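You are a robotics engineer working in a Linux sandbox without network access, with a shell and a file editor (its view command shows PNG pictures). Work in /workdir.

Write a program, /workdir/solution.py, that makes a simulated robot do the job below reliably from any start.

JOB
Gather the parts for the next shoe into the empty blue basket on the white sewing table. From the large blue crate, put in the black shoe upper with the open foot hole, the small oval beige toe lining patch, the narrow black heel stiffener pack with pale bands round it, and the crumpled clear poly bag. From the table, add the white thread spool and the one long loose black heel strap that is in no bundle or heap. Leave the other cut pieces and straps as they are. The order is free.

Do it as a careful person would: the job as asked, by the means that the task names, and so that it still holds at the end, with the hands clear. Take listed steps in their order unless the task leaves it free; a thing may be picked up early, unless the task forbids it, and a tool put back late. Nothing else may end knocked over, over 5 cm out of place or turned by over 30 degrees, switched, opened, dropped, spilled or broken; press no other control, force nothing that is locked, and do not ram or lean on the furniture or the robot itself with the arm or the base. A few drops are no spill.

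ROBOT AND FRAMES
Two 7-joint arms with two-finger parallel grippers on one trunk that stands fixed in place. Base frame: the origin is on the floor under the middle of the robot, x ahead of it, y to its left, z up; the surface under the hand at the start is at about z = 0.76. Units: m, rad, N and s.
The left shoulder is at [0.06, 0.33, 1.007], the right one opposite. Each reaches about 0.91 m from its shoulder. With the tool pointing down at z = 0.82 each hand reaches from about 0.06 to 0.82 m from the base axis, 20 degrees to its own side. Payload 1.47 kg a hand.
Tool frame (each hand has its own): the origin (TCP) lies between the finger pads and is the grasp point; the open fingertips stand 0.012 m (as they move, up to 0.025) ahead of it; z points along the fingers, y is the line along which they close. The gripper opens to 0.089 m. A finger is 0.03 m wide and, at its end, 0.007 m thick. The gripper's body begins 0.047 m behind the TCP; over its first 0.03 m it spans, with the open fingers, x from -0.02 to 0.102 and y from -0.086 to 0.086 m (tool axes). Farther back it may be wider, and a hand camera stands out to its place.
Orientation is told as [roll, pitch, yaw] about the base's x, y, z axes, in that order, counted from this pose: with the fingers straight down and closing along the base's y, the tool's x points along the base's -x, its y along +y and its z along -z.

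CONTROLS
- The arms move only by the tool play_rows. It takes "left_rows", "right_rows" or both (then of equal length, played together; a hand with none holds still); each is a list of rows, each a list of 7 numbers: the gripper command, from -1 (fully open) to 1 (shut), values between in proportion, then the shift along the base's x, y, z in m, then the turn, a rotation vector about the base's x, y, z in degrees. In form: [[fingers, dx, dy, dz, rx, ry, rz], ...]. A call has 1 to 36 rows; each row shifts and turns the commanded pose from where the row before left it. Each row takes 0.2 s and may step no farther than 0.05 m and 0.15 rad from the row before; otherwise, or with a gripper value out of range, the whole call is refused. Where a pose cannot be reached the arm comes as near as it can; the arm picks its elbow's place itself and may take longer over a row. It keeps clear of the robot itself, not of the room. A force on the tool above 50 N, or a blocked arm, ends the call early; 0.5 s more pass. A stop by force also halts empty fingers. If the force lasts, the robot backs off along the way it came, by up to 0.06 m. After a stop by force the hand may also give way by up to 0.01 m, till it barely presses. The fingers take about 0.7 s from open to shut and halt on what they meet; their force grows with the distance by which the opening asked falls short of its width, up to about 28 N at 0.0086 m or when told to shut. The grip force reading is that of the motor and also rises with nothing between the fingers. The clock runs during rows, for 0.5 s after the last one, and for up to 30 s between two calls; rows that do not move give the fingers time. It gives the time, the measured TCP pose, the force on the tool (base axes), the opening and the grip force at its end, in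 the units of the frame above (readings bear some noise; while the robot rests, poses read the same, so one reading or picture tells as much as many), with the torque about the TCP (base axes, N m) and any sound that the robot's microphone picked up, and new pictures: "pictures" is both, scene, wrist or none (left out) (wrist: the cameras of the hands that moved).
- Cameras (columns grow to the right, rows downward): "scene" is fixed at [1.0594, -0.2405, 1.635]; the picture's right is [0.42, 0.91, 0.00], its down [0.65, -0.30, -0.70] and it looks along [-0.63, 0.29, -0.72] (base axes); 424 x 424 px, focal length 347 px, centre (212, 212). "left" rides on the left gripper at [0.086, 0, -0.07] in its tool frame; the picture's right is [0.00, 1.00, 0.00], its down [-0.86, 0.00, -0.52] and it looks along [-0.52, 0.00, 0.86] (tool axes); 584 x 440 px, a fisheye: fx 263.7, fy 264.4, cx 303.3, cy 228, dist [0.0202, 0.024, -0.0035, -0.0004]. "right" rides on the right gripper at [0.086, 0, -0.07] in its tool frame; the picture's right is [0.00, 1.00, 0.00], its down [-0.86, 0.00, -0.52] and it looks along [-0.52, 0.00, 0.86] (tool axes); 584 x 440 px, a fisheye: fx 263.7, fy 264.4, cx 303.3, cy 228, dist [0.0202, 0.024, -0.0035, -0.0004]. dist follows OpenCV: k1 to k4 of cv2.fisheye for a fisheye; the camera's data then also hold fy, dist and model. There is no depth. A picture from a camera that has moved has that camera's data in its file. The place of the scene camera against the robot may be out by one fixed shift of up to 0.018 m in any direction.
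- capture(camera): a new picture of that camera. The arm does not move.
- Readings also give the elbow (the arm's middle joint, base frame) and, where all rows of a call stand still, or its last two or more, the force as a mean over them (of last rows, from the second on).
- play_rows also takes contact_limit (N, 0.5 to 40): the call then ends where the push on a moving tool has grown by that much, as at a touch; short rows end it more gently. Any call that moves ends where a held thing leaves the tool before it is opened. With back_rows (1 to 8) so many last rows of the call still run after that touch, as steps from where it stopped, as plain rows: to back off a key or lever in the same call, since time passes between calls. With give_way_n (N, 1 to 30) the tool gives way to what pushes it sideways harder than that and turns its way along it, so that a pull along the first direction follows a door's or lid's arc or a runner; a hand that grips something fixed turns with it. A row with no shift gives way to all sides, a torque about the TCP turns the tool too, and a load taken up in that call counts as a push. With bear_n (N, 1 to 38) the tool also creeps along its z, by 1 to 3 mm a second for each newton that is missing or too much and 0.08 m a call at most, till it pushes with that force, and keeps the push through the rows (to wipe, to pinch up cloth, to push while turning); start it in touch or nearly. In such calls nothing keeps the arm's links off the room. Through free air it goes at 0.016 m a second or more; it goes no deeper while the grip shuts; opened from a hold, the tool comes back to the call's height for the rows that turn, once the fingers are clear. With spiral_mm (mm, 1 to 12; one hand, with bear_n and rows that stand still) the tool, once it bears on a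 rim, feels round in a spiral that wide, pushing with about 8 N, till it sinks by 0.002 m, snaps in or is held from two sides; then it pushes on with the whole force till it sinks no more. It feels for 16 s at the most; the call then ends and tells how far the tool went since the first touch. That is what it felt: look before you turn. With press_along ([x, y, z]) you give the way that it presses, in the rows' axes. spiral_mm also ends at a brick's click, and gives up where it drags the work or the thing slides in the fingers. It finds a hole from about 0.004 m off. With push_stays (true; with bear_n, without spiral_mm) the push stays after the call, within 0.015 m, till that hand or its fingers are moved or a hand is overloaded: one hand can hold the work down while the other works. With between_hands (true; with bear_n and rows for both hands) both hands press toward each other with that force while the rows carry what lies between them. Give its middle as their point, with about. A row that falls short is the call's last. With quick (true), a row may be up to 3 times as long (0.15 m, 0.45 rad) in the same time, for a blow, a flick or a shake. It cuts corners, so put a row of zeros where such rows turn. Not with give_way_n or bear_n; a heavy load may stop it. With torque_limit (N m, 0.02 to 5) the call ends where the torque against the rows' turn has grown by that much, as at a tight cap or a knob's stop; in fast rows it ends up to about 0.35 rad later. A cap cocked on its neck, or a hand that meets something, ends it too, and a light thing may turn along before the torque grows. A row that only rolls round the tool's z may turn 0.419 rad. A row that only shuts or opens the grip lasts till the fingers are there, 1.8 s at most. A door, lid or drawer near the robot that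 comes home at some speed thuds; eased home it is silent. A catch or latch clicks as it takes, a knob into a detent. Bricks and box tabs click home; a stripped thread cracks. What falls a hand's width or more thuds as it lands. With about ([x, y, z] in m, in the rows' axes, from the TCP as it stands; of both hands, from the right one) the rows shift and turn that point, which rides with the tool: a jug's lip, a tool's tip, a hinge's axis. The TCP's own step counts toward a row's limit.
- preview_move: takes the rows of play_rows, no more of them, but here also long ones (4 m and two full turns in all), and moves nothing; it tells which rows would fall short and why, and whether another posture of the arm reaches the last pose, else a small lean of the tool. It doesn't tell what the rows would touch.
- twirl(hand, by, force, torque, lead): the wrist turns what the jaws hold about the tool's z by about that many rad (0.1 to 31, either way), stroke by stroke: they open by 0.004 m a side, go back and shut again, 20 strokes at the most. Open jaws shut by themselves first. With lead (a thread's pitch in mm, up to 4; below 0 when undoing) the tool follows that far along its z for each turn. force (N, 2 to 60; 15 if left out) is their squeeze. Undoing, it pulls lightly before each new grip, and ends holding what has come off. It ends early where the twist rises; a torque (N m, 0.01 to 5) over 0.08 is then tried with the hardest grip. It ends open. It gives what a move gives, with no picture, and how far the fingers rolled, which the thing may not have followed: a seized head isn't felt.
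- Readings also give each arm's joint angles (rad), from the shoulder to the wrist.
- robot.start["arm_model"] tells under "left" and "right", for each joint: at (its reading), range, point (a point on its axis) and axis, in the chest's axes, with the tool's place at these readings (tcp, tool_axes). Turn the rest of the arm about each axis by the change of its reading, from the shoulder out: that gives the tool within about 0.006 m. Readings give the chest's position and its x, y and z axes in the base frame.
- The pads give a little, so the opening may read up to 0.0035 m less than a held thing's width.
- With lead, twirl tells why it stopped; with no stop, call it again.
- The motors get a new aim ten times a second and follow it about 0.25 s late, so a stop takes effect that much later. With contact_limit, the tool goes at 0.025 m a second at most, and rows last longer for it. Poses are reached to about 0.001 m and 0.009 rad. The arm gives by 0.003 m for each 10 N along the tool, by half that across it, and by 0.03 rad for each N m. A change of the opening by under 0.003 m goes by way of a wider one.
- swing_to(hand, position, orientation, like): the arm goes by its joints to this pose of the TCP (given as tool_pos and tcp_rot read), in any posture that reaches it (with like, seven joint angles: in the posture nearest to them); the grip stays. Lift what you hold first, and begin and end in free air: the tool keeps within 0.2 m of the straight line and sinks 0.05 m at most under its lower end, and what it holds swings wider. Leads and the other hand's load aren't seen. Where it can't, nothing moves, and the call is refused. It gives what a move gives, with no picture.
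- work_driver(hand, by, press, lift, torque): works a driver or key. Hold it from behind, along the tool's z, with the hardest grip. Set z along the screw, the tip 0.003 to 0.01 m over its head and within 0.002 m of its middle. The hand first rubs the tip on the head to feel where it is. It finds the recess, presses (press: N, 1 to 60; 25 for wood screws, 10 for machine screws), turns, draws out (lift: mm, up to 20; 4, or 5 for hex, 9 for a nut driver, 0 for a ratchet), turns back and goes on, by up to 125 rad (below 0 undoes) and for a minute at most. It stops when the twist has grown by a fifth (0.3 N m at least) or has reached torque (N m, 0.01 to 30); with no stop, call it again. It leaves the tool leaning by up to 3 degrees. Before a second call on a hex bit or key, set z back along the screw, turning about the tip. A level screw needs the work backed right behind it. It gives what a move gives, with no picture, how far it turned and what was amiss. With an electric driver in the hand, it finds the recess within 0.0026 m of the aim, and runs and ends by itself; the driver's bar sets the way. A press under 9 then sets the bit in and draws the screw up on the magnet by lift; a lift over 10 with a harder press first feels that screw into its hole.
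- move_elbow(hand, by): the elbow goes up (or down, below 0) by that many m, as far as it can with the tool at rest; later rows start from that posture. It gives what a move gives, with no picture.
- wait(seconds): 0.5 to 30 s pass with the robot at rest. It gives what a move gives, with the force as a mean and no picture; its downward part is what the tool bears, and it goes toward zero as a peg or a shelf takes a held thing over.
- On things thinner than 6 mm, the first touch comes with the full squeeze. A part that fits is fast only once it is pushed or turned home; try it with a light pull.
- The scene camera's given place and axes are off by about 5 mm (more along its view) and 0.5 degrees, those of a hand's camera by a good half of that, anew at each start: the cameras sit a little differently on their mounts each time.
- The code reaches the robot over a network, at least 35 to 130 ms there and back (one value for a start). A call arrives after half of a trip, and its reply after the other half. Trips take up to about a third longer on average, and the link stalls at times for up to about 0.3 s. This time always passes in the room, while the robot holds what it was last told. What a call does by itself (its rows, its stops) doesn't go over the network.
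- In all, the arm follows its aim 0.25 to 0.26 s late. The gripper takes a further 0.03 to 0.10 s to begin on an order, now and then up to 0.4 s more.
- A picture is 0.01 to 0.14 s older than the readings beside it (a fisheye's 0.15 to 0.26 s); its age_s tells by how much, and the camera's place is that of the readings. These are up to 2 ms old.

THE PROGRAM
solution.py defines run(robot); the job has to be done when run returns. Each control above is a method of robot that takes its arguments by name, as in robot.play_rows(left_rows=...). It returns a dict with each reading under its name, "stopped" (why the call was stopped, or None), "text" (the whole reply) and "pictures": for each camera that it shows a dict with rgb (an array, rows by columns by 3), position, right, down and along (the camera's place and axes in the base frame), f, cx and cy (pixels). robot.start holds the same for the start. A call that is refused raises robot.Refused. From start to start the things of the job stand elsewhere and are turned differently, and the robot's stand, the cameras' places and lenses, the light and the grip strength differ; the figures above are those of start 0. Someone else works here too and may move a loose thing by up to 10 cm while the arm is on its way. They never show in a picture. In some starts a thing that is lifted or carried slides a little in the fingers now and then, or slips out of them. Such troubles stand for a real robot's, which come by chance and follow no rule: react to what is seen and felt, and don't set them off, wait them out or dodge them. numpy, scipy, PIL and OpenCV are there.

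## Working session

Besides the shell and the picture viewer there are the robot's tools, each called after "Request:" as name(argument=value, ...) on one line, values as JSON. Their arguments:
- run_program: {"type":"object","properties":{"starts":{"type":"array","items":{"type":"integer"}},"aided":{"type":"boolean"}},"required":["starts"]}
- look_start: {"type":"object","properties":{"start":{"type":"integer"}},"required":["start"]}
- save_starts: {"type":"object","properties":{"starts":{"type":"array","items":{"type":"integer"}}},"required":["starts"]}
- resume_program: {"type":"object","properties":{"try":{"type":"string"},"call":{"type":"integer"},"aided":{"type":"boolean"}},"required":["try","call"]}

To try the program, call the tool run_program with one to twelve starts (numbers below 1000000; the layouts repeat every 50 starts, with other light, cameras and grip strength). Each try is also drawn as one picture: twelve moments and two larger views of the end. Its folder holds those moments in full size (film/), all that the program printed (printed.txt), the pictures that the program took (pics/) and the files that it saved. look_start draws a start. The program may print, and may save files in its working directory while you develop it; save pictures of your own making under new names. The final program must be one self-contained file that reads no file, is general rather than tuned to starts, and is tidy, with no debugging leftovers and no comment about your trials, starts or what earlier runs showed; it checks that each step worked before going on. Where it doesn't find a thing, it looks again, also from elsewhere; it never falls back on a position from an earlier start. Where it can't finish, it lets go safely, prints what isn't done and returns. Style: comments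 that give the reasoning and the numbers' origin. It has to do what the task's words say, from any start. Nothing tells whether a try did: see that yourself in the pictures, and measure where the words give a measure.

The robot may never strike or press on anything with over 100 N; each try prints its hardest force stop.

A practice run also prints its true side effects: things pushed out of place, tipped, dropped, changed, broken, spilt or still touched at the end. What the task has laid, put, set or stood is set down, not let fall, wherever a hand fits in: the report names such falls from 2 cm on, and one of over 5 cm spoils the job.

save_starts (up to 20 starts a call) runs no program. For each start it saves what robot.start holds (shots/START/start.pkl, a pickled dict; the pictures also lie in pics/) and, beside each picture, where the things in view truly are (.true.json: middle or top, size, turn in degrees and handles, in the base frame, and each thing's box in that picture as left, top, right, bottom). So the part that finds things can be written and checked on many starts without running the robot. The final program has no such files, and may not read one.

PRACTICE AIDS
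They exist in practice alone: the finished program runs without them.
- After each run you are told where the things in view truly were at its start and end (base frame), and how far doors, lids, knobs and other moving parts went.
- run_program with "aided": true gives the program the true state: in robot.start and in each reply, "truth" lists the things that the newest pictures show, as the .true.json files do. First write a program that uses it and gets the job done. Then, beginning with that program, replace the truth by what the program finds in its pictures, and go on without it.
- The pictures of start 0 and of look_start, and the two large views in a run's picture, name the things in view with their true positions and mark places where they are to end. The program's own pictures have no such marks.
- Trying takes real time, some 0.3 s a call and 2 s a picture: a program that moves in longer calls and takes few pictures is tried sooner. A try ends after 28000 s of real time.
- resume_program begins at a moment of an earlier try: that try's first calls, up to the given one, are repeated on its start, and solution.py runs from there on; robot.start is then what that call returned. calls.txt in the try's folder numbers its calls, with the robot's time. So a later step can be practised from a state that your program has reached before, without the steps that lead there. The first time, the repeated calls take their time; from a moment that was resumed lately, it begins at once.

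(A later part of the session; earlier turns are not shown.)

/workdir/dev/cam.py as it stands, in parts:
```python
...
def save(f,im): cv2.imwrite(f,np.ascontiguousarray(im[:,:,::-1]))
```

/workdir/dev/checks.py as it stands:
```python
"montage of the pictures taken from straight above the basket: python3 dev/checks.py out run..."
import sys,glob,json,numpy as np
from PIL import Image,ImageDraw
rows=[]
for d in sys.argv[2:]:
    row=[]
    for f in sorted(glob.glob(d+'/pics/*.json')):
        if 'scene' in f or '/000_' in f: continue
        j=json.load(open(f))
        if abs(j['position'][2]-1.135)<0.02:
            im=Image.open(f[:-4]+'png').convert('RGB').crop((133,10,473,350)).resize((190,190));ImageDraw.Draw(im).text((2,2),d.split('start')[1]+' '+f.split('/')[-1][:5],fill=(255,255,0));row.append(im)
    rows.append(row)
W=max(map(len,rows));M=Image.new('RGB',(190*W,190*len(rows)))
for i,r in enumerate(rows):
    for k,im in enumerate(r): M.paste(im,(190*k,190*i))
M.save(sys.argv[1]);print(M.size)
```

View /tmp/m.png

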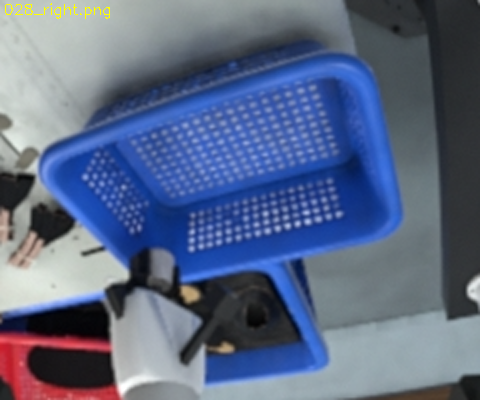

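Request:
run_program(starts=[610,611,612,613,614,615,616,617,618,619])

```text
start 610: the program ran to its end; ended at 301 s after 152 calls; force stops 0; side effects: none; picture: runs/054_start610/film.png
truly, at the start (base frame, m): shoe upper middle [0.536, 0.503, 0.674]; blue basket middle [0.457, -0.132, 0.813], turned 91.0 degrees; toe lining patch middle [0.648, 0.294, 0.719]; black heel stiffener pack middle [0.679, 0.297, 0.689], turned -90.0 degrees; empty poly bag middle [0.78, 0.38, 0.676]; white thread spool middle [0.702, 0.1, 0.786], turned -138.0 degrees; long loose heel strap middle [0.616, 0.046, 0.761]
truly, at the end (base frame, m): shoe upper middle [0.504, -0.114, 0.779]; blue basket middle [0.457, -0.132, 0.813], turned 91.0 degrees; toe lining patch middle [0.498, -0.141, 0.769]; black heel stiffener pack middle [0.417, -0.088, 0.796], turned 180.0 degrees; empty poly bag middle [0.489, -0.101, 0.801]; white thread spool middle [0.423, -0.24, 0.79], turned -98.0 degrees; pre-tension knob middle [0.654, -0.377, 1.115], turned to 0.0 degrees (shut -60.0, open 60.0); stitch length dial middle [0.66, -0.52, 1.112], turned to 0.0 degrees (shut -60.0, open 60.0); presser lifter middle [0.633, -0.408, 1.034], turned to -0.0 degrees (shut 0.0, open 60.0); thread tension knob middle [0.651, -0.378, 1.062], turned to 0.0 degrees (shut -60.0, open 60.0); cut quarter piece middle [0.71, 0.54, 0.662]; cut quarter piece middle [0.715, 0.53, 0.66]; cut quarter piece middle [0.675, 0.55, 0.661]; red basket middle [0.988, 0.424, 0.829], turned -27.0 degrees; cut quarter piece middle [0.69, 0.59, 0.664]; green sew key middle [0.639, -0.601, 1.032], slid to -0.0 (shut 0.0, open 0.002)
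truly, parts that move: eye guard turns from 0 (shut) to 80 (open) degrees: 0 at the start, 0 to 0 on the way, 0 at the end; thread tension knob turns from -60 (shut) to 60 (open) degrees: 0 at the start, 0 to 0 on the way, 0 at the end; pre-tension knob turns from -60 (shut) to 60 (open) degrees: 0 at the start, 0 to 0 on the way, 0 at the end; stitch length dial turns from -60 (shut) to 60 (open) degrees: 0 at the start, 0 to 0 on the way, 0 at the end; presser lifter turns from 0 (shut) to 60 (open) degrees: -0 at the start, -0 to -0 on the way, -0 at the end; green sew key slides from 0 (shut) to 2 (open) mm: -0 at the start, -0 to -0 on the way, -0 at the end; counter reset key slides from 0 (shut) to 2 (open) mm: -0 at the start, -0 to -0 on the way, -0 at the end; speed dial turns from -60 (shut) to 60 (open) degrees: -60 at the start, -60 to -60 on the way, -60 at the end
All six parts are in the basket.

start 611: the program ran to its end; ended at 322 s after 156 calls; force stops 0; side effects: none; picture: runs/054_start611/film.png
truly, at the start (base frame, m): shoe upper middle [0.536, 0.403, 0.674]; blue basket middle [0.375, -0.235, 0.813], turned -87.0 degrees; toe lining patch middle [0.648, 0.194, 0.719]; black heel stiffener pack middle [0.679, 0.197, 0.689], turned -90.0 degrees; empty poly bag middle [0.78, 0.28, 0.676]; white thread spool middle [0.581, -0.111, 0.786], turned 59.0 degrees; long loose heel strap middle [0.616, -0.054, 0.761]
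truly, at the end (base frame, m): shoe upper middle [0.417, -0.209, 0.781]; blue basket middle [0.375, -0.235, 0.813], turned -87.0 degrees; toe lining patch middle [0.407, -0.239, 0.768]; black heel stiffener pack middle [0.33, -0.2, 0.794], turned 179.0 degrees; empty poly bag middle [0.403, -0.204, 0.808]; white thread spool middle [0.347, -0.331, 0.79], turned 99.0 degrees; long loose heel strap middle [0.397, -0.166, 0.767]; cut quarter piece middle [0.71, 0.44, 0.662]; cut quarter piece middle [0.675, 0.45, 0.661]; cut quarter piece middle [0.715, 0.43, 0.66]; cut quarter piece middle [0.69, 0.49, 0.664]; red basket middle [0.988, 0.324, 0.829], turned -27.0 degrees; cut quarter piece middle [0.71, 0.5, 0.661]; black insole board pack middle [0.626, 0.4, 0.617], turned -90.0 degrees; cut quarter piece middle [0.68, 0.52, 0.66]; pre-tension knob middle [0.654, -0.477, 1.115], turned to 0.0 degrees (shut -60.0, open 60.0)
truly, parts that move: pre-tension knob turns from -60 (shut) to 60 (open) degrees: 0 at the start, 0 to 0 on the way, 0 at the end; presser lifter turns from 0 (shut) to 60 (open) degrees: -0 at the start, -0 to -0 on the way, -0 at the end; thread tension knob turns from -60 (shut) to 60 (open) degrees: 0 at the start, 0 to 0 on the way, 0 at the end; eye guard turns from 0 (shut) to 80 (open) degrees: 0 at the start, 0 to 0 on the way, 0 at the end; needle bar slides from 0 (shut) to 32 (open) mm: 0 at the start, 0 to 0 on the way, 0 at the end; presser roller turns from 0 (shut) to 360 (open) degrees: 0 at the start, 0 to 0 on the way, 0 at the end; presser bar slides from 0 (shut) to 13 (open) mm: -0 at the start, -0 to -0 on the way, -0 at the end; feed wheel turns from 0 (shut) to 360 (open) degrees: 0 at the start, 0 to 0 on the way, 0 at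 the end
All six parts are in the basket.

start 612: the program ran to its end; ended at 310 s after 152 calls; force stops 0; side effects: none; picture: runs/054_start612/film.png
truly, at the start (base frame, m): shoe upper middle [0.536, 0.504, 0.674]; blue basket middle [0.359, -0.067, 0.813], turned -103.0 degrees; toe lining patch middle [0.648, 0.294, 0.719]; black heel stiffener pack middle [0.679, 0.297, 0.689], turned -90.0 degrees; empty poly bag middle [0.78, 0.38, 0.676]; white thread spool middle [0.724, 0.093, 0.786], turned 176.0 degrees; long loose heel strap middle [0.616, 0.046, 0.761]; eye guard middle [0.674, -0.312, 0.988], turned to 0.0 degrees (shut 0.0, open 80.0); thread tension knob middle [0.651, -0.378, 1.062], turned to 0.0 degrees (shut -60.0, open 60.0); pre-tension knob middle [0.654, -0.377, 1.115], turned to 0.0 degrees (shut -60.0, open 60.0); needle bar middle [0.722, -0.312, 1.016], slid to 0.0 (shut 0.0, open 0.032); presser lifter middle [0.633, -0.408, 1.034], turned to -0.0 degrees (shut 0.0, open 60.0); presser bar middle [0.738, -0.304, 0.994], slid to -0.0 (shut 0.0, open 0.013); presser roller middle [0.722, -0.306, 0.944], turned to 0.0 degrees (shut 0.0, open 360.0); banded heel strap middle [0.72, -0.093, 0.773]
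truly, at the end (base frame, m): shoe upper middle [0.41, -0.054, 0.778]; blue basket middle [0.359, -0.067, 0.813], turned -103.0 degrees; toe lining patch middle [0.394, -0.081, 0.769]; black heel stiffener pack middle [0.333, -0.02, 0.795], turned 167.0 degrees; empty poly bag middle [0.404, -0.04, 0.802]; white thread spool middle [0.302, -0.161, 0.79], turned 137.0 degrees; pre-tension knob middle [0.654, -0.377, 1.115], turned to 0.0 degrees (shut -60.0, open 60.0); cut quarter piece middle [0.71, 0.54, 0.662]; cut quarter piece middle [0.715, 0.53, 0.66]; cut quarter piece middle [0.675, 0.55, 0.661]; presser lifter middle [0.633, -0.408, 1.034], turned to -0.0 degrees (shut 0.0, open 60.0); thread tension knob middle [0.651, -0.378, 1.062], turned to 0.0 degrees (shut -60.0, open 60.0); red basket middle [0.988, 0.424, 0.829], turned -27.0 degrees; cut quarter piece middle [0.69, 0.59, 0.664]; cut quarter piece middle [0.71, 0.6, 0.661]; black insole board pack middle [0.626, 0.5, 0.617], turned -90.0 degrees
truly, parts that move: eye guard turns from 0 (shut) to 80 (open) degrees: 0 at the start, 0 to 0 on the way, 0 at the end; thread tension knob turns from -60 (shut) to 60 (open) degrees: 0 at the start, 0 to 0 on the way, 0 at the end; pre-tension knob turns from -60 (shut) to 60 (open) degrees: 0 at the start, 0 to 0 on the way, 0 at the end; needle bar slides from 0 (shut) to 32 (open) mm: 0 at the start, 0 to 0 on the way, 0 at the end; presser lifter turns from 0 (shut) to 60 (open) degrees: -0 at the start, -0 to -0 on the way, -0 at the end; presser bar slides from 0 (shut) to 13 (open) mm: -0 at the start, -0 to -0 on the way, -0 at the end; presser roller turns from 0 (shut) to 360 (open) degrees: 0 at the start, 0 to 0 on the way, 0 at the end;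 stitch length dial turns from -60 (shut) to 60 (open) degrees: 0 at the start, 0 to 0 on the way, 0 at the end
All six parts are in the basket.

start 613: the program ran to its end; ended at 331 s after 157 calls; force stops 0; side effects: none; picture: runs/054_start613/film.png
truly, at the start (base frame, m): shoe upper middle [0.536, 0.503, 0.674]; blue basket middle [0.374, -0.238, 0.813], turned 177.0 degrees; toe lining patch middle [0.648, 0.294, 0.719]; black heel stiffener pack middle [0.679, 0.297, 0.689], turned -90.0 degrees; empty poly bag middle [0.78, 0.38, 0.676]; white thread spool middle [0.572, 0.042, 0.789], turned 138.0 degrees; long loose heel strap middle [0.616, 0.046, 0.761]; eye guard middle [0.673, -0.313, 0.988], turned to 0.0 degrees (shut 0.0, open 80.0); pre-tension knob middle [0.654, -0.377, 1.115], turned to 0.0 degrees (shut -60.0, open 60.0); thread tension knob middle [0.651, -0.378, 1.062], turned to 0.0 degrees (shut -60.0, open 60.0)
truly, at the end (base frame, m): shoe upper middle [0.381, -0.286, 0.777]; blue basket middle [0.373, -0.238, 0.813], turned 177.0 degrees; toe lining patch middle [0.38, -0.282, 0.772]; black heel stiffener pack middle [0.329, -0.199, 0.795], turned -93.0 degrees; empty poly bag middle [0.323, -0.266, 0.807]; white thread spool middle [0.476, -0.21, 0.79], turned 18.0 degrees; cut quarter piece middle [0.71, 0.54, 0.662]; cut quarter piece middle [0.715, 0.53, 0.66]; cut quarter piece middle [0.675, 0.55, 0.661]; red basket middle [0.988, 0.424, 0.829], turned -27.0 degrees; cut quarter piece middle [0.69, 0.59, 0.664]; cut quarter piece middle [0.71, 0.6, 0.661]; black insole board pack middle [0.626, 0.5, 0.617], turned -90.0 degrees; stitch length dial middle [0.66, -0.52, 1.112], turned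 to 0.0 degrees (shut -60.0, open 60.0); sole-shaped cloth blank middle [0.975, 0.439, 0.768]; cut quarter piece middle [0.68, 0.62, 0.66]
truly, parts that move: eye guard turns from 0 (shut) to 80 (open) degrees: 0 at the start, 0 to 0 on the way, 0 at the end; pre-tension knob turns from -60 (shut) to 60 (open) degrees: 0 at the start, 0 to 0 on the way, 0 at the end; thread tension knob turns from -60 (shut) to 60 (open) degrees: 0 at the start, 0 to 0 on the way, 0 at the end; presser lifter turns from 0 (shut) to 60 (open) degrees: -0 at the start, -0 to -0 on the way, -0 at the end; stitch length dial turns from -60 (shut) to 60 (open) degrees: 0 at the start, 0 to 0 on the way, 0 at the end; green sew key slides from 0 (shut) to 2 (open) mm: -0 at the start, -0 to -0 on the way, -0 at the end; counter reset key slides from 0 (shut) to 2 (open) mm: -0 at the start, -0 to -0 on the way, -0 at the end; yellow lamp key slides from 0 (shut) to 2 (open) mm: -0 at the start, -0 to -0 on the way, -0 at the end
All six parts are in the basket.

start 614: the program ran to its end; ended at 324 s after 155 calls; force stops 0; side effects: none; picture: runs/054_start614/film.png
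truly, at the start (base frame, m): shoe upper middle [0.536, 0.554, 0.674]; blue basket middle [0.416, -0.1, 0.813], turned -104.0 degrees; toe lining patch middle [0.648, 0.344, 0.719]; black heel stiffener pack middle [0.679, 0.347, 0.689], turned -90.0 degrees; empty poly bag middle [0.78, 0.43, 0.676]; white thread spool middle [0.708, 0.14, 0.786], turned -10.0 degrees; long loose heel strap middle [0.616, 0.096, 0.761]
truly, at the end (base frame, m): shoe upper middle [0.466, -0.089, 0.776]; blue basket middle [0.416, -0.1, 0.813], turned -104.0 degrees; toe lining patch middle [0.458, -0.12, 0.769]; black heel stiffener pack middle [0.393, -0.049, 0.795], turned 165.0 degrees; empty poly bag middle [0.464, -0.074, 0.8]; white thread spool middle [0.358, -0.195, 0.79], turned 31.0 degrees; stitch length dial middle [0.66, -0.47, 1.112], turned to 0.0 degrees (shut -60.0, open 60.0); pre-tension knob middle [0.654, -0.327, 1.115], turned to 0.0 degrees (shut -60.0, open 60.0); cut quarter piece middle [0.71, 0.59, 0.662]; cut quarter piece middle [0.715, 0.58, 0.66]; cut quarter piece middle [0.675, 0.6, 0.661]; presser lifter middle [0.633, -0.358, 1.034], turned to -0.0 degrees (shut 0.0, open 60.0); thread tension knob middle [0.651, -0.328, 1.062], turned to 0.0 degrees (shut -60.0, open 60.0); red basket middle [0.988, 0.474, 0.829], turned -27.0 degrees; cut quarter piece middle [0.69, 0.64, 0.664]; cut quarter piece middle [0.71, 0.65, 0.661]
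truly, parts that move: stitch length dial turns from -60 (shut) to 60 (open) degrees: 0 at the start, 0 to 0 on the way, 0 at the end; pre-tension knob turns from -60 (shut) to 60 (open) degrees: 0 at the start, 0 to 0 on the way, 0 at the end; presser lifter turns from 0 (shut) to 60 (open) degrees: -0 at the start, -0 to -0 on the way, -0 at the end; thread tension knob turns from -60 (shut) to 60 (open) degrees: 0 at the start, 0 to 0 on the way, 0 at the end; green sew key slides from 0 (shut) to 2 (open) mm: -0 at the start, -0 to -0 on the way, -0 at the end; counter reset key slides from 0 (shut) to 2 (open) mm: -0 at the start, -0 to -0 on the way, -0 at the end; speed dial turns from -60 (shut) to 60 (open) degrees: -60 at the start, -60 to -60 on the way, -60 at the end; yellow lamp key slides from 0 (shut) to 2 (open) mm: -0 at the start, -0 to -0 on the way, -0 at the end
All six parts are in the basket.

start 615: the program ran to its end; ended at 353 s after 162 calls; force stops 0; side effects: none; picture: runs/054_start615/film.png
truly, at the start (base frame, m): shoe upper middle [0.536, 0.403, 0.674]; blue basket middle [0.382, -0.377, 0.813], turned 74.0 degrees; toe lining patch middle [0.648, 0.194, 0.719]; black heel stiffener pack middle [0.679, 0.197, 0.689], turned -90.0 degrees; empty poly bag middle [0.78, 0.28, 0.676]; white thread spool middle [0.579, -0.052, 0.789], turned 23.0 degrees; long loose heel strap middle [0.616, -0.054, 0.761]
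truly, at the end (base frame, m): shoe upper middle [0.426, -0.373, 0.776]; blue basket middle [0.382, -0.377, 0.813], turned 74.0 degrees; toe lining patch middle [0.388, -0.383, 0.765]; black heel stiffener pack middle [0.354, -0.334, 0.795], turned 162.0 degrees; empty poly bag middle [0.429, -0.346, 0.815]; white thread spool middle [0.322, -0.467, 0.79], turned 43.0 degrees; long loose heel strap middle [0.449, -0.402, 0.769]; cut quarter piece middle [0.71, 0.44, 0.662]; cut quarter piece middle [0.715, 0.43, 0.66]; cut quarter piece middle [0.675, 0.45, 0.661]; red basket middle [0.988, 0.324, 0.829], turned -27.0 degrees; cut quarter piece middle [0.69, 0.49, 0.664]; cut quarter piece middle [0.71, 0.5, 0.661]; black insole board pack middle [0.626, 0.4, 0.617], turned -90.0 degrees; cut quarter piece middle [0.68, 0.52, 0.66]; sole-shaped cloth blank middle [0.975, 0.339, 0.768]
truly, parts that move: stitch length dial turns from -60 (shut) to 60 (open) degrees: 0 at the start, 0 to 0 on the way, 0 at the end; presser lifter turns from 0 (shut) to 60 (open) degrees: -0 at the start, -0 to -0 on the way, -0 at the end; pre-tension knob turns from -60 (shut) to 60 (open) degrees: 0 at the start, 0 to 0 on the way, 0 at the end; thread tension knob turns from -60 (shut) to 60 (open) degrees: 0 at the start, 0 to 0 on the way, 0 at the end; eye guard turns from 0 (shut) to 80 (open) degrees: 0 at the start, 0 to 0 on the way, 0 at the end; needle bar slides from 0 (shut) to 32 (open) mm: 0 at the start, 0 to 0 on the way, 0 at the end; presser bar slides from 0 (shut) to 13 (open) mm: -0 at the start, -0 to -0 on the way, -0 at the end; bobbin slide plate slides from 0 (shut) to 31 (open) mm: 0 at the start, 0 to 0 on the way, 0 at the end
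All six parts are in the basket.

start 616: the program ran to its end; ended at 312 s after 152 calls; force stops 0; side effects: none; picture: runs/054_start616/film.png
truly, at the start (base frame, m): shoe upper middle [0.536, 0.453, 0.674]; blue basket middle [0.331, -0.112, 0.813], turned 80.0 degrees; toe lining patch middle [0.648, 0.244, 0.719]; black heel stiffener pack middle [0.679, 0.247, 0.689], turned -90.0 degrees; empty poly bag middle [0.78, 0.33, 0.676]; white thread spool middle [0.571, -0.013, 0.789], turned 157.0 degrees; long loose heel strap middle [0.615, -0.003, 0.761]; eye guard middle [0.673, -0.363, 0.988], turned to 0.0 degrees (shut 0.0, open 80.0); pre-tension knob middle [0.654, -0.427, 1.115], turned to 0.0 degrees (shut -60.0, open 60.0)
truly, at the end (base frame, m): shoe upper middle [0.375, -0.101, 0.78]; blue basket middle [0.331, -0.112, 0.813], turned 80.0 degrees; toe lining patch middle [0.365, -0.126, 0.768]; black heel stiffener pack middle [0.292, -0.065, 0.794], turned 166.0 degrees; empty poly bag middle [0.359, -0.084, 0.808]; white thread spool middle [0.28, -0.209, 0.79], turned -123.0 degrees; long loose heel strap middle [0.379, -0.051, 0.767]; pre-tension knob middle [0.654, -0.427, 1.115], turned to 0.0 degrees (shut -60.0, open 60.0); cut quarter piece middle [0.71, 0.49, 0.662]; cut quarter piece middle [0.715, 0.48, 0.66]; cut quarter piece middle [0.675, 0.5, 0.661]; presser lifter middle [0.633, -0.458, 1.034], turned to -0.0 degrees (shut 0.0, open 60.0); red basket middle [0.988, 0.374, 0.829], turned -27.0 degrees; thread tension knob middle [0.651, -0.428, 1.062], turned to 0.0 degrees (shut -60.0, open 60.0); cut quarter piece middle [0.69, 0.54, 0.664]; cut quarter piece middle [0.71, 0.55, 0.661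]
truly, parts that move: eye guard turns from 0 (shut) to 80 (open) degrees: 0 at the start, 0 to 0 on the way, 0 at the end; pre-tension knob turns from -60 (shut) to 60 (open) degrees: 0 at the start, 0 to 0 on the way, 0 at the end; presser lifter turns from 0 (shut) to 60 (open) degrees: -0 at the start, -0 to -0 on the way, -0 at the end; thread tension knob turns from -60 (shut) to 60 (open) degrees: 0 at the start, 0 to 0 on the way, 0 at the end; stitch length dial turns from -60 (shut) to 60 (open) degrees: 0 at the start, 0 to 0 on the way, 0 at the end; green sew key slides from 0 (shut) to 2 (open) mm: -0 at the start, -0 to -0 on the way, -0 at the end; presser roller turns from 0 (shut) to 360 (open) degrees: 0 at the start, 0 to 0 on the way, 0 at the end; presser bar slides from 0 (shut) to 13 (open) mm: -0 at the start, -0 to -0 on the way, -0 at the end
All six parts are in the basket.

start 617: the program ran to its end; ended at 336 s after 160 calls; force stops 0; side effects: none; picture: runs/054_start617/film.png
truly, at the start (base frame, m): shoe upper middle [0.536, 0.454, 0.674]; blue basket middle [0.363, -0.247, 0.813], turned -15.0 degrees; toe lining patch middle [0.648, 0.244, 0.719]; black heel stiffener pack middle [0.679, 0.247, 0.689], turned -90.0 degrees; empty poly bag middle [0.78, 0.33, 0.676]; white thread spool middle [0.581, 0.034, 0.786], turned -102.0 degrees; long loose heel strap middle [0.616, -0.004, 0.761]; eye guard middle [0.674, -0.362, 0.988], turned to 0.0 degrees (shut 0.0, open 80.0); pre-tension knob middle [0.654, -0.427, 1.115], turned to 0.0 degrees (shut -60.0, open 60.0)
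truly, at the end (base frame, m): shoe upper middle [0.356, -0.297, 0.783]; blue basket middle [0.363, -0.247, 0.813], turned -15.0 degrees; toe lining patch middle [0.362, -0.276, 0.767]; black heel stiffener pack middle [0.342, -0.2, 0.794], turned -105.0 degrees; empty poly bag middle [0.315, -0.251, 0.819]; white thread spool middle [0.474, -0.241, 0.79], turned 117.0 degrees; cut quarter piece middle [0.71, 0.49, 0.662]; cut quarter piece middle [0.715, 0.48, 0.66]; cut quarter piece middle [0.675, 0.5, 0.661]; cut quarter piece middle [0.69, 0.54, 0.664]; red basket middle [0.988, 0.374, 0.829], turned -27.0 degrees; cut quarter piece middle [0.71, 0.55, 0.661]; black insole board pack middle [0.626, 0.45, 0.617], turned -90.0 degrees; cut quarter piece middle [0.68, 0.57, 0.66]; sole-shaped cloth blank middle [0.975, 0.389, 0.768]; strap snippet middle [0.805, 0.07, 0.761]
truly, parts that move: eye guard turns from 0 (shut) to 80 (open) degrees: 0 at the start, 0 to 0 on the way, 0 at the end; pre-tension knob turns from -60 (shut) to 60 (open) degrees: 0 at the start, 0 to 0 on the way, 0 at the end; stitch length dial turns from -60 (shut) to 60 (open) degrees: 0 at the start, 0 to 0 on the way, 0 at the end; presser lifter turns from 0 (shut) to 60 (open) degrees: -0 at the start, -0 to -0 on the way, -0 at the end; green sew key slides from 0 (shut) to 2 (open) mm: -0 at the start, -0 to -0 on the way, -0 at the end; counter reset key slides from 0 (shut) to 2 (open) mm: -0 at the start, -0 to -0 on the way, -0 at the end; thread tension knob turns from -60 (shut) to 60 (open) degrees: 0 at the start, 0 to 0 on the way, 0 at the end; yellow lamp key slides from 0 (shut) to 2 (open) mm: -0 at the start, -0 to -0 on the way, -0 at the end
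All six parts are in the basket.

start 618: the program ran to its end; ended at 349 s after 162 calls; force stops 0; side effects: none; picture: runs/054_start618/film.png
truly, at the start (base frame, m): shoe upper middle [0.536, 0.403, 0.674]; blue basket middle [0.363, -0.358, 0.813], turned 74.0 degrees; toe lining patch middle [0.648, 0.194, 0.719]; black heel stiffener pack middle [0.679, 0.197, 0.689], turned -90.0 degrees; empty poly bag middle [0.78, 0.28, 0.676]; white thread spool middle [0.58, 0.032, 0.786], turned -57.0 degrees; long loose heel strap middle [0.616, -0.054, 0.761]; eye guard middle [0.673, -0.413, 0.988], turned to 0.0 degrees (shut 0.0, open 80.0)
truly, at the end (base frame, m): shoe upper middle [0.407, -0.351, 0.777]; blue basket middle [0.363, -0.359, 0.813], turned 74.0 degrees; toe lining patch middle [0.364, -0.359, 0.765]; black heel stiffener pack middle [0.339, -0.311, 0.795], turned 164.0 degrees; empty poly bag middle [0.41, -0.342, 0.816]; white thread spool middle [0.303, -0.453, 0.79], turned -37.0 degrees; long loose heel strap middle [0.449, -0.374, 0.768]; cut quarter piece middle [0.71, 0.44, 0.662]; cut quarter piece middle [0.715, 0.43, 0.66]; cut quarter piece middle [0.675, 0.45, 0.661]; red basket middle [0.988, 0.324, 0.829], turned -27.0 degrees; cut quarter piece middle [0.69, 0.49, 0.664]; cut quarter piece middle [0.71, 0.5, 0.661]; black insole board pack middle [0.626, 0.4, 0.617], turned -90.0 degrees; cut quarter piece middle [0.68, 0.52, 0.66]; sole-shaped cloth blank middle [0.975, 0.339, 0.768]
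truly, parts that move: eye guard turns from 0 (shut) to 80 (open) degrees: 0 at the start, 0 to 0 on the way, 0 at the end; stitch length dial turns from -60 (shut) to 60 (open) degrees: 0 at the start, 0 to 0 on the way, 0 at the end; green sew key slides from 0 (shut) to 2 (open) mm: -0 at the start, -0 to -0 on the way, -0 at the end; presser lifter turns from 0 (shut) to 60 (open) degrees: -0 at the start, -0 to -0 on the way, -0 at the end; pre-tension knob turns from -60 (shut) to 60 (open) degrees: 0 at the start, 0 to 0 on the way, 0 at the end; thread tension knob turns from -60 (shut) to 60 (open) degrees: 0 at the start, 0 to 0 on the way, 0 at the end; needle bar slides from 0 (shut) to 32 (open) mm: 0 at the start, 0 to 0 on the way, 0 at the end; presser roller turns from 0 (shut) to 360 (open) degrees: 0 at the start, 0 to 0 on the way, 0 at the end
All six parts are in the basket.

start 619: the program ran to its end; ended at 340 s after 170 calls; force stops 0; side effects: none; picture: runs/054_start619/film.png
truly, at the start (base frame, m): shoe upper middle [0.536, 0.403, 0.674]; blue basket middle [0.338, -0.067, 0.813], turned -86.0 degrees; toe lining patch middle [0.648, 0.194, 0.719]; black heel stiffener pack middle [0.679, 0.197, 0.689], turned -90.0 degrees; empty poly bag middle [0.78, 0.28, 0.676]; white thread spool middle [0.592, -0.015, 0.786], turned 161.0 degrees; long loose heel strap middle [0.616, -0.054, 0.761]
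truly, at the end (base frame, m): shoe upper middle [0.382, -0.041, 0.776]; blue basket middle [0.338, -0.067, 0.813], turned -86.0 degrees; toe lining patch middle [0.383, -0.073, 0.768]; black heel stiffener pack middle [0.304, -0.032, 0.795], turned -176.0 degrees; empty poly bag middle [0.374, -0.026, 0.819]; white thread spool middle [0.314, -0.176, 0.79], turned -119.0 degrees; long loose heel strap middle [0.37, 0.001, 0.766]; cut quarter piece middle [0.71, 0.44, 0.662]; cut quarter piece middle [0.715, 0.43, 0.66]; cut quarter piece middle [0.675, 0.45, 0.661]; red basket middle [0.988, 0.324, 0.829], turned -27.0 degrees; cut quarter piece middle [0.69, 0.49, 0.664]; cut quarter piece middle [0.71, 0.5, 0.661]; black insole board pack middle [0.626, 0.4, 0.617], turned -90.0 degrees; cut quarter piece middle [0.68, 0.52, 0.66]; sole-shaped cloth blank middle [0.975, 0.339, 0.768]
truly, parts that move: pre-tension knob turns from -60 (shut) to 60 (open) degrees: 0 at the start, 0 to 0 on the way, 0 at the end; thread tension knob turns from -60 (shut) to 60 (open) degrees: 0 at the start, 0 to 0 on the way, 0 at the end; presser lifter turns from 0 (shut) to 60 (open) degrees: -0 at the start, -0 to -0 on the way, -0 at the end; eye guard turns from 0 (shut) to 80 (open) degrees: 0 at the start, 0 to 0 on the way, 0 at the end; stitch length dial turns from -60 (shut) to 60 (open) degrees: 0 at the start, 0 to 0 on the way, 0 at the end
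black heel stiffener pack: stopped in row 5 (left hand): the held thing left the tool; the commanded pose is now the measured one
All six parts are in the basket.
```

```bash
cd /workdir; python3 dev/checks.py /tmp/m.png runs/054_start61* && python3 -c "
from PIL import Image
m=Image.open('/tmp/m.png');m.resize((m.width*3//4,m.height*3//4),Image.LANCZOS).save('/tmp/m.png')"
```

```text
(1520, 1900)
```

View /tmp/m.png

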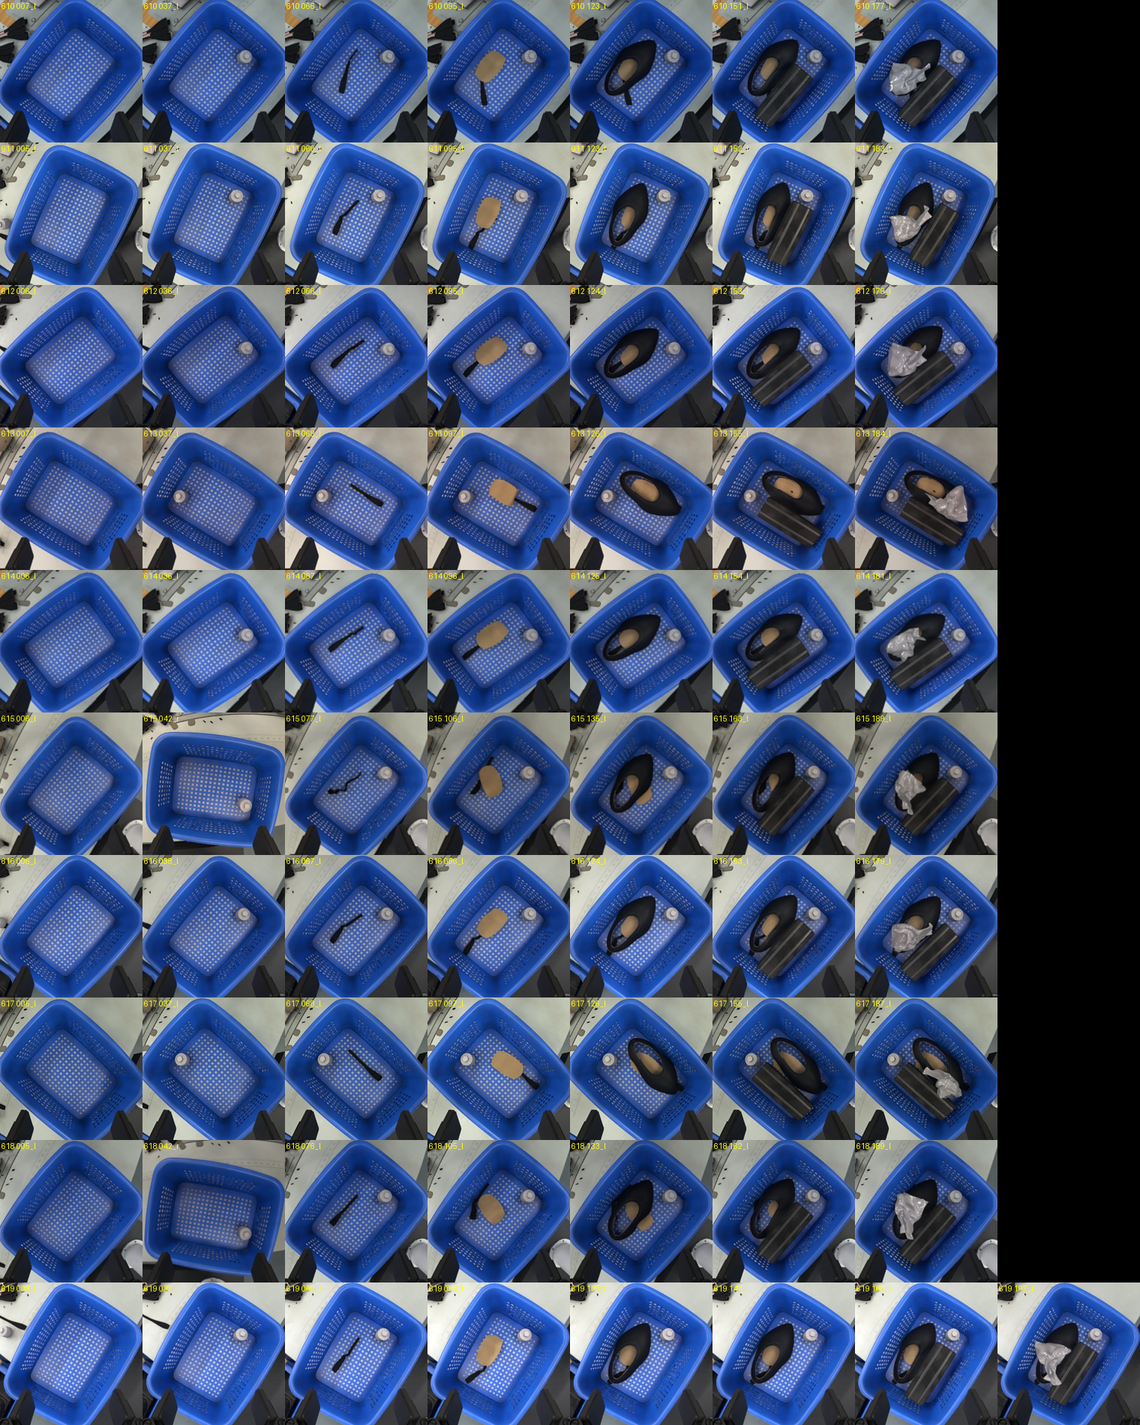

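```bash
cd /workdir; python3 - <<'E'
import cv2,glob,numpy as np
out=[]
for n in ('097','126','155','184'):
    f=f'runs/054_start613/pics/{n}_left.png';im=cv2.resize(cv2.imread(f)[80:240,250:410],None,fx=2.4,fy=2.4,interpolation=cv2.INTER_CUBIC);im=(255*(im/255.)**.7).astype(np.uint8);cv2.putText(im,f[-12:],(3,14),0,.5,(0,255,255));out.append(im)
cv2.imwrite('/tmp/m.png',np.hstack(out))
E
```

```text
(no output)
```

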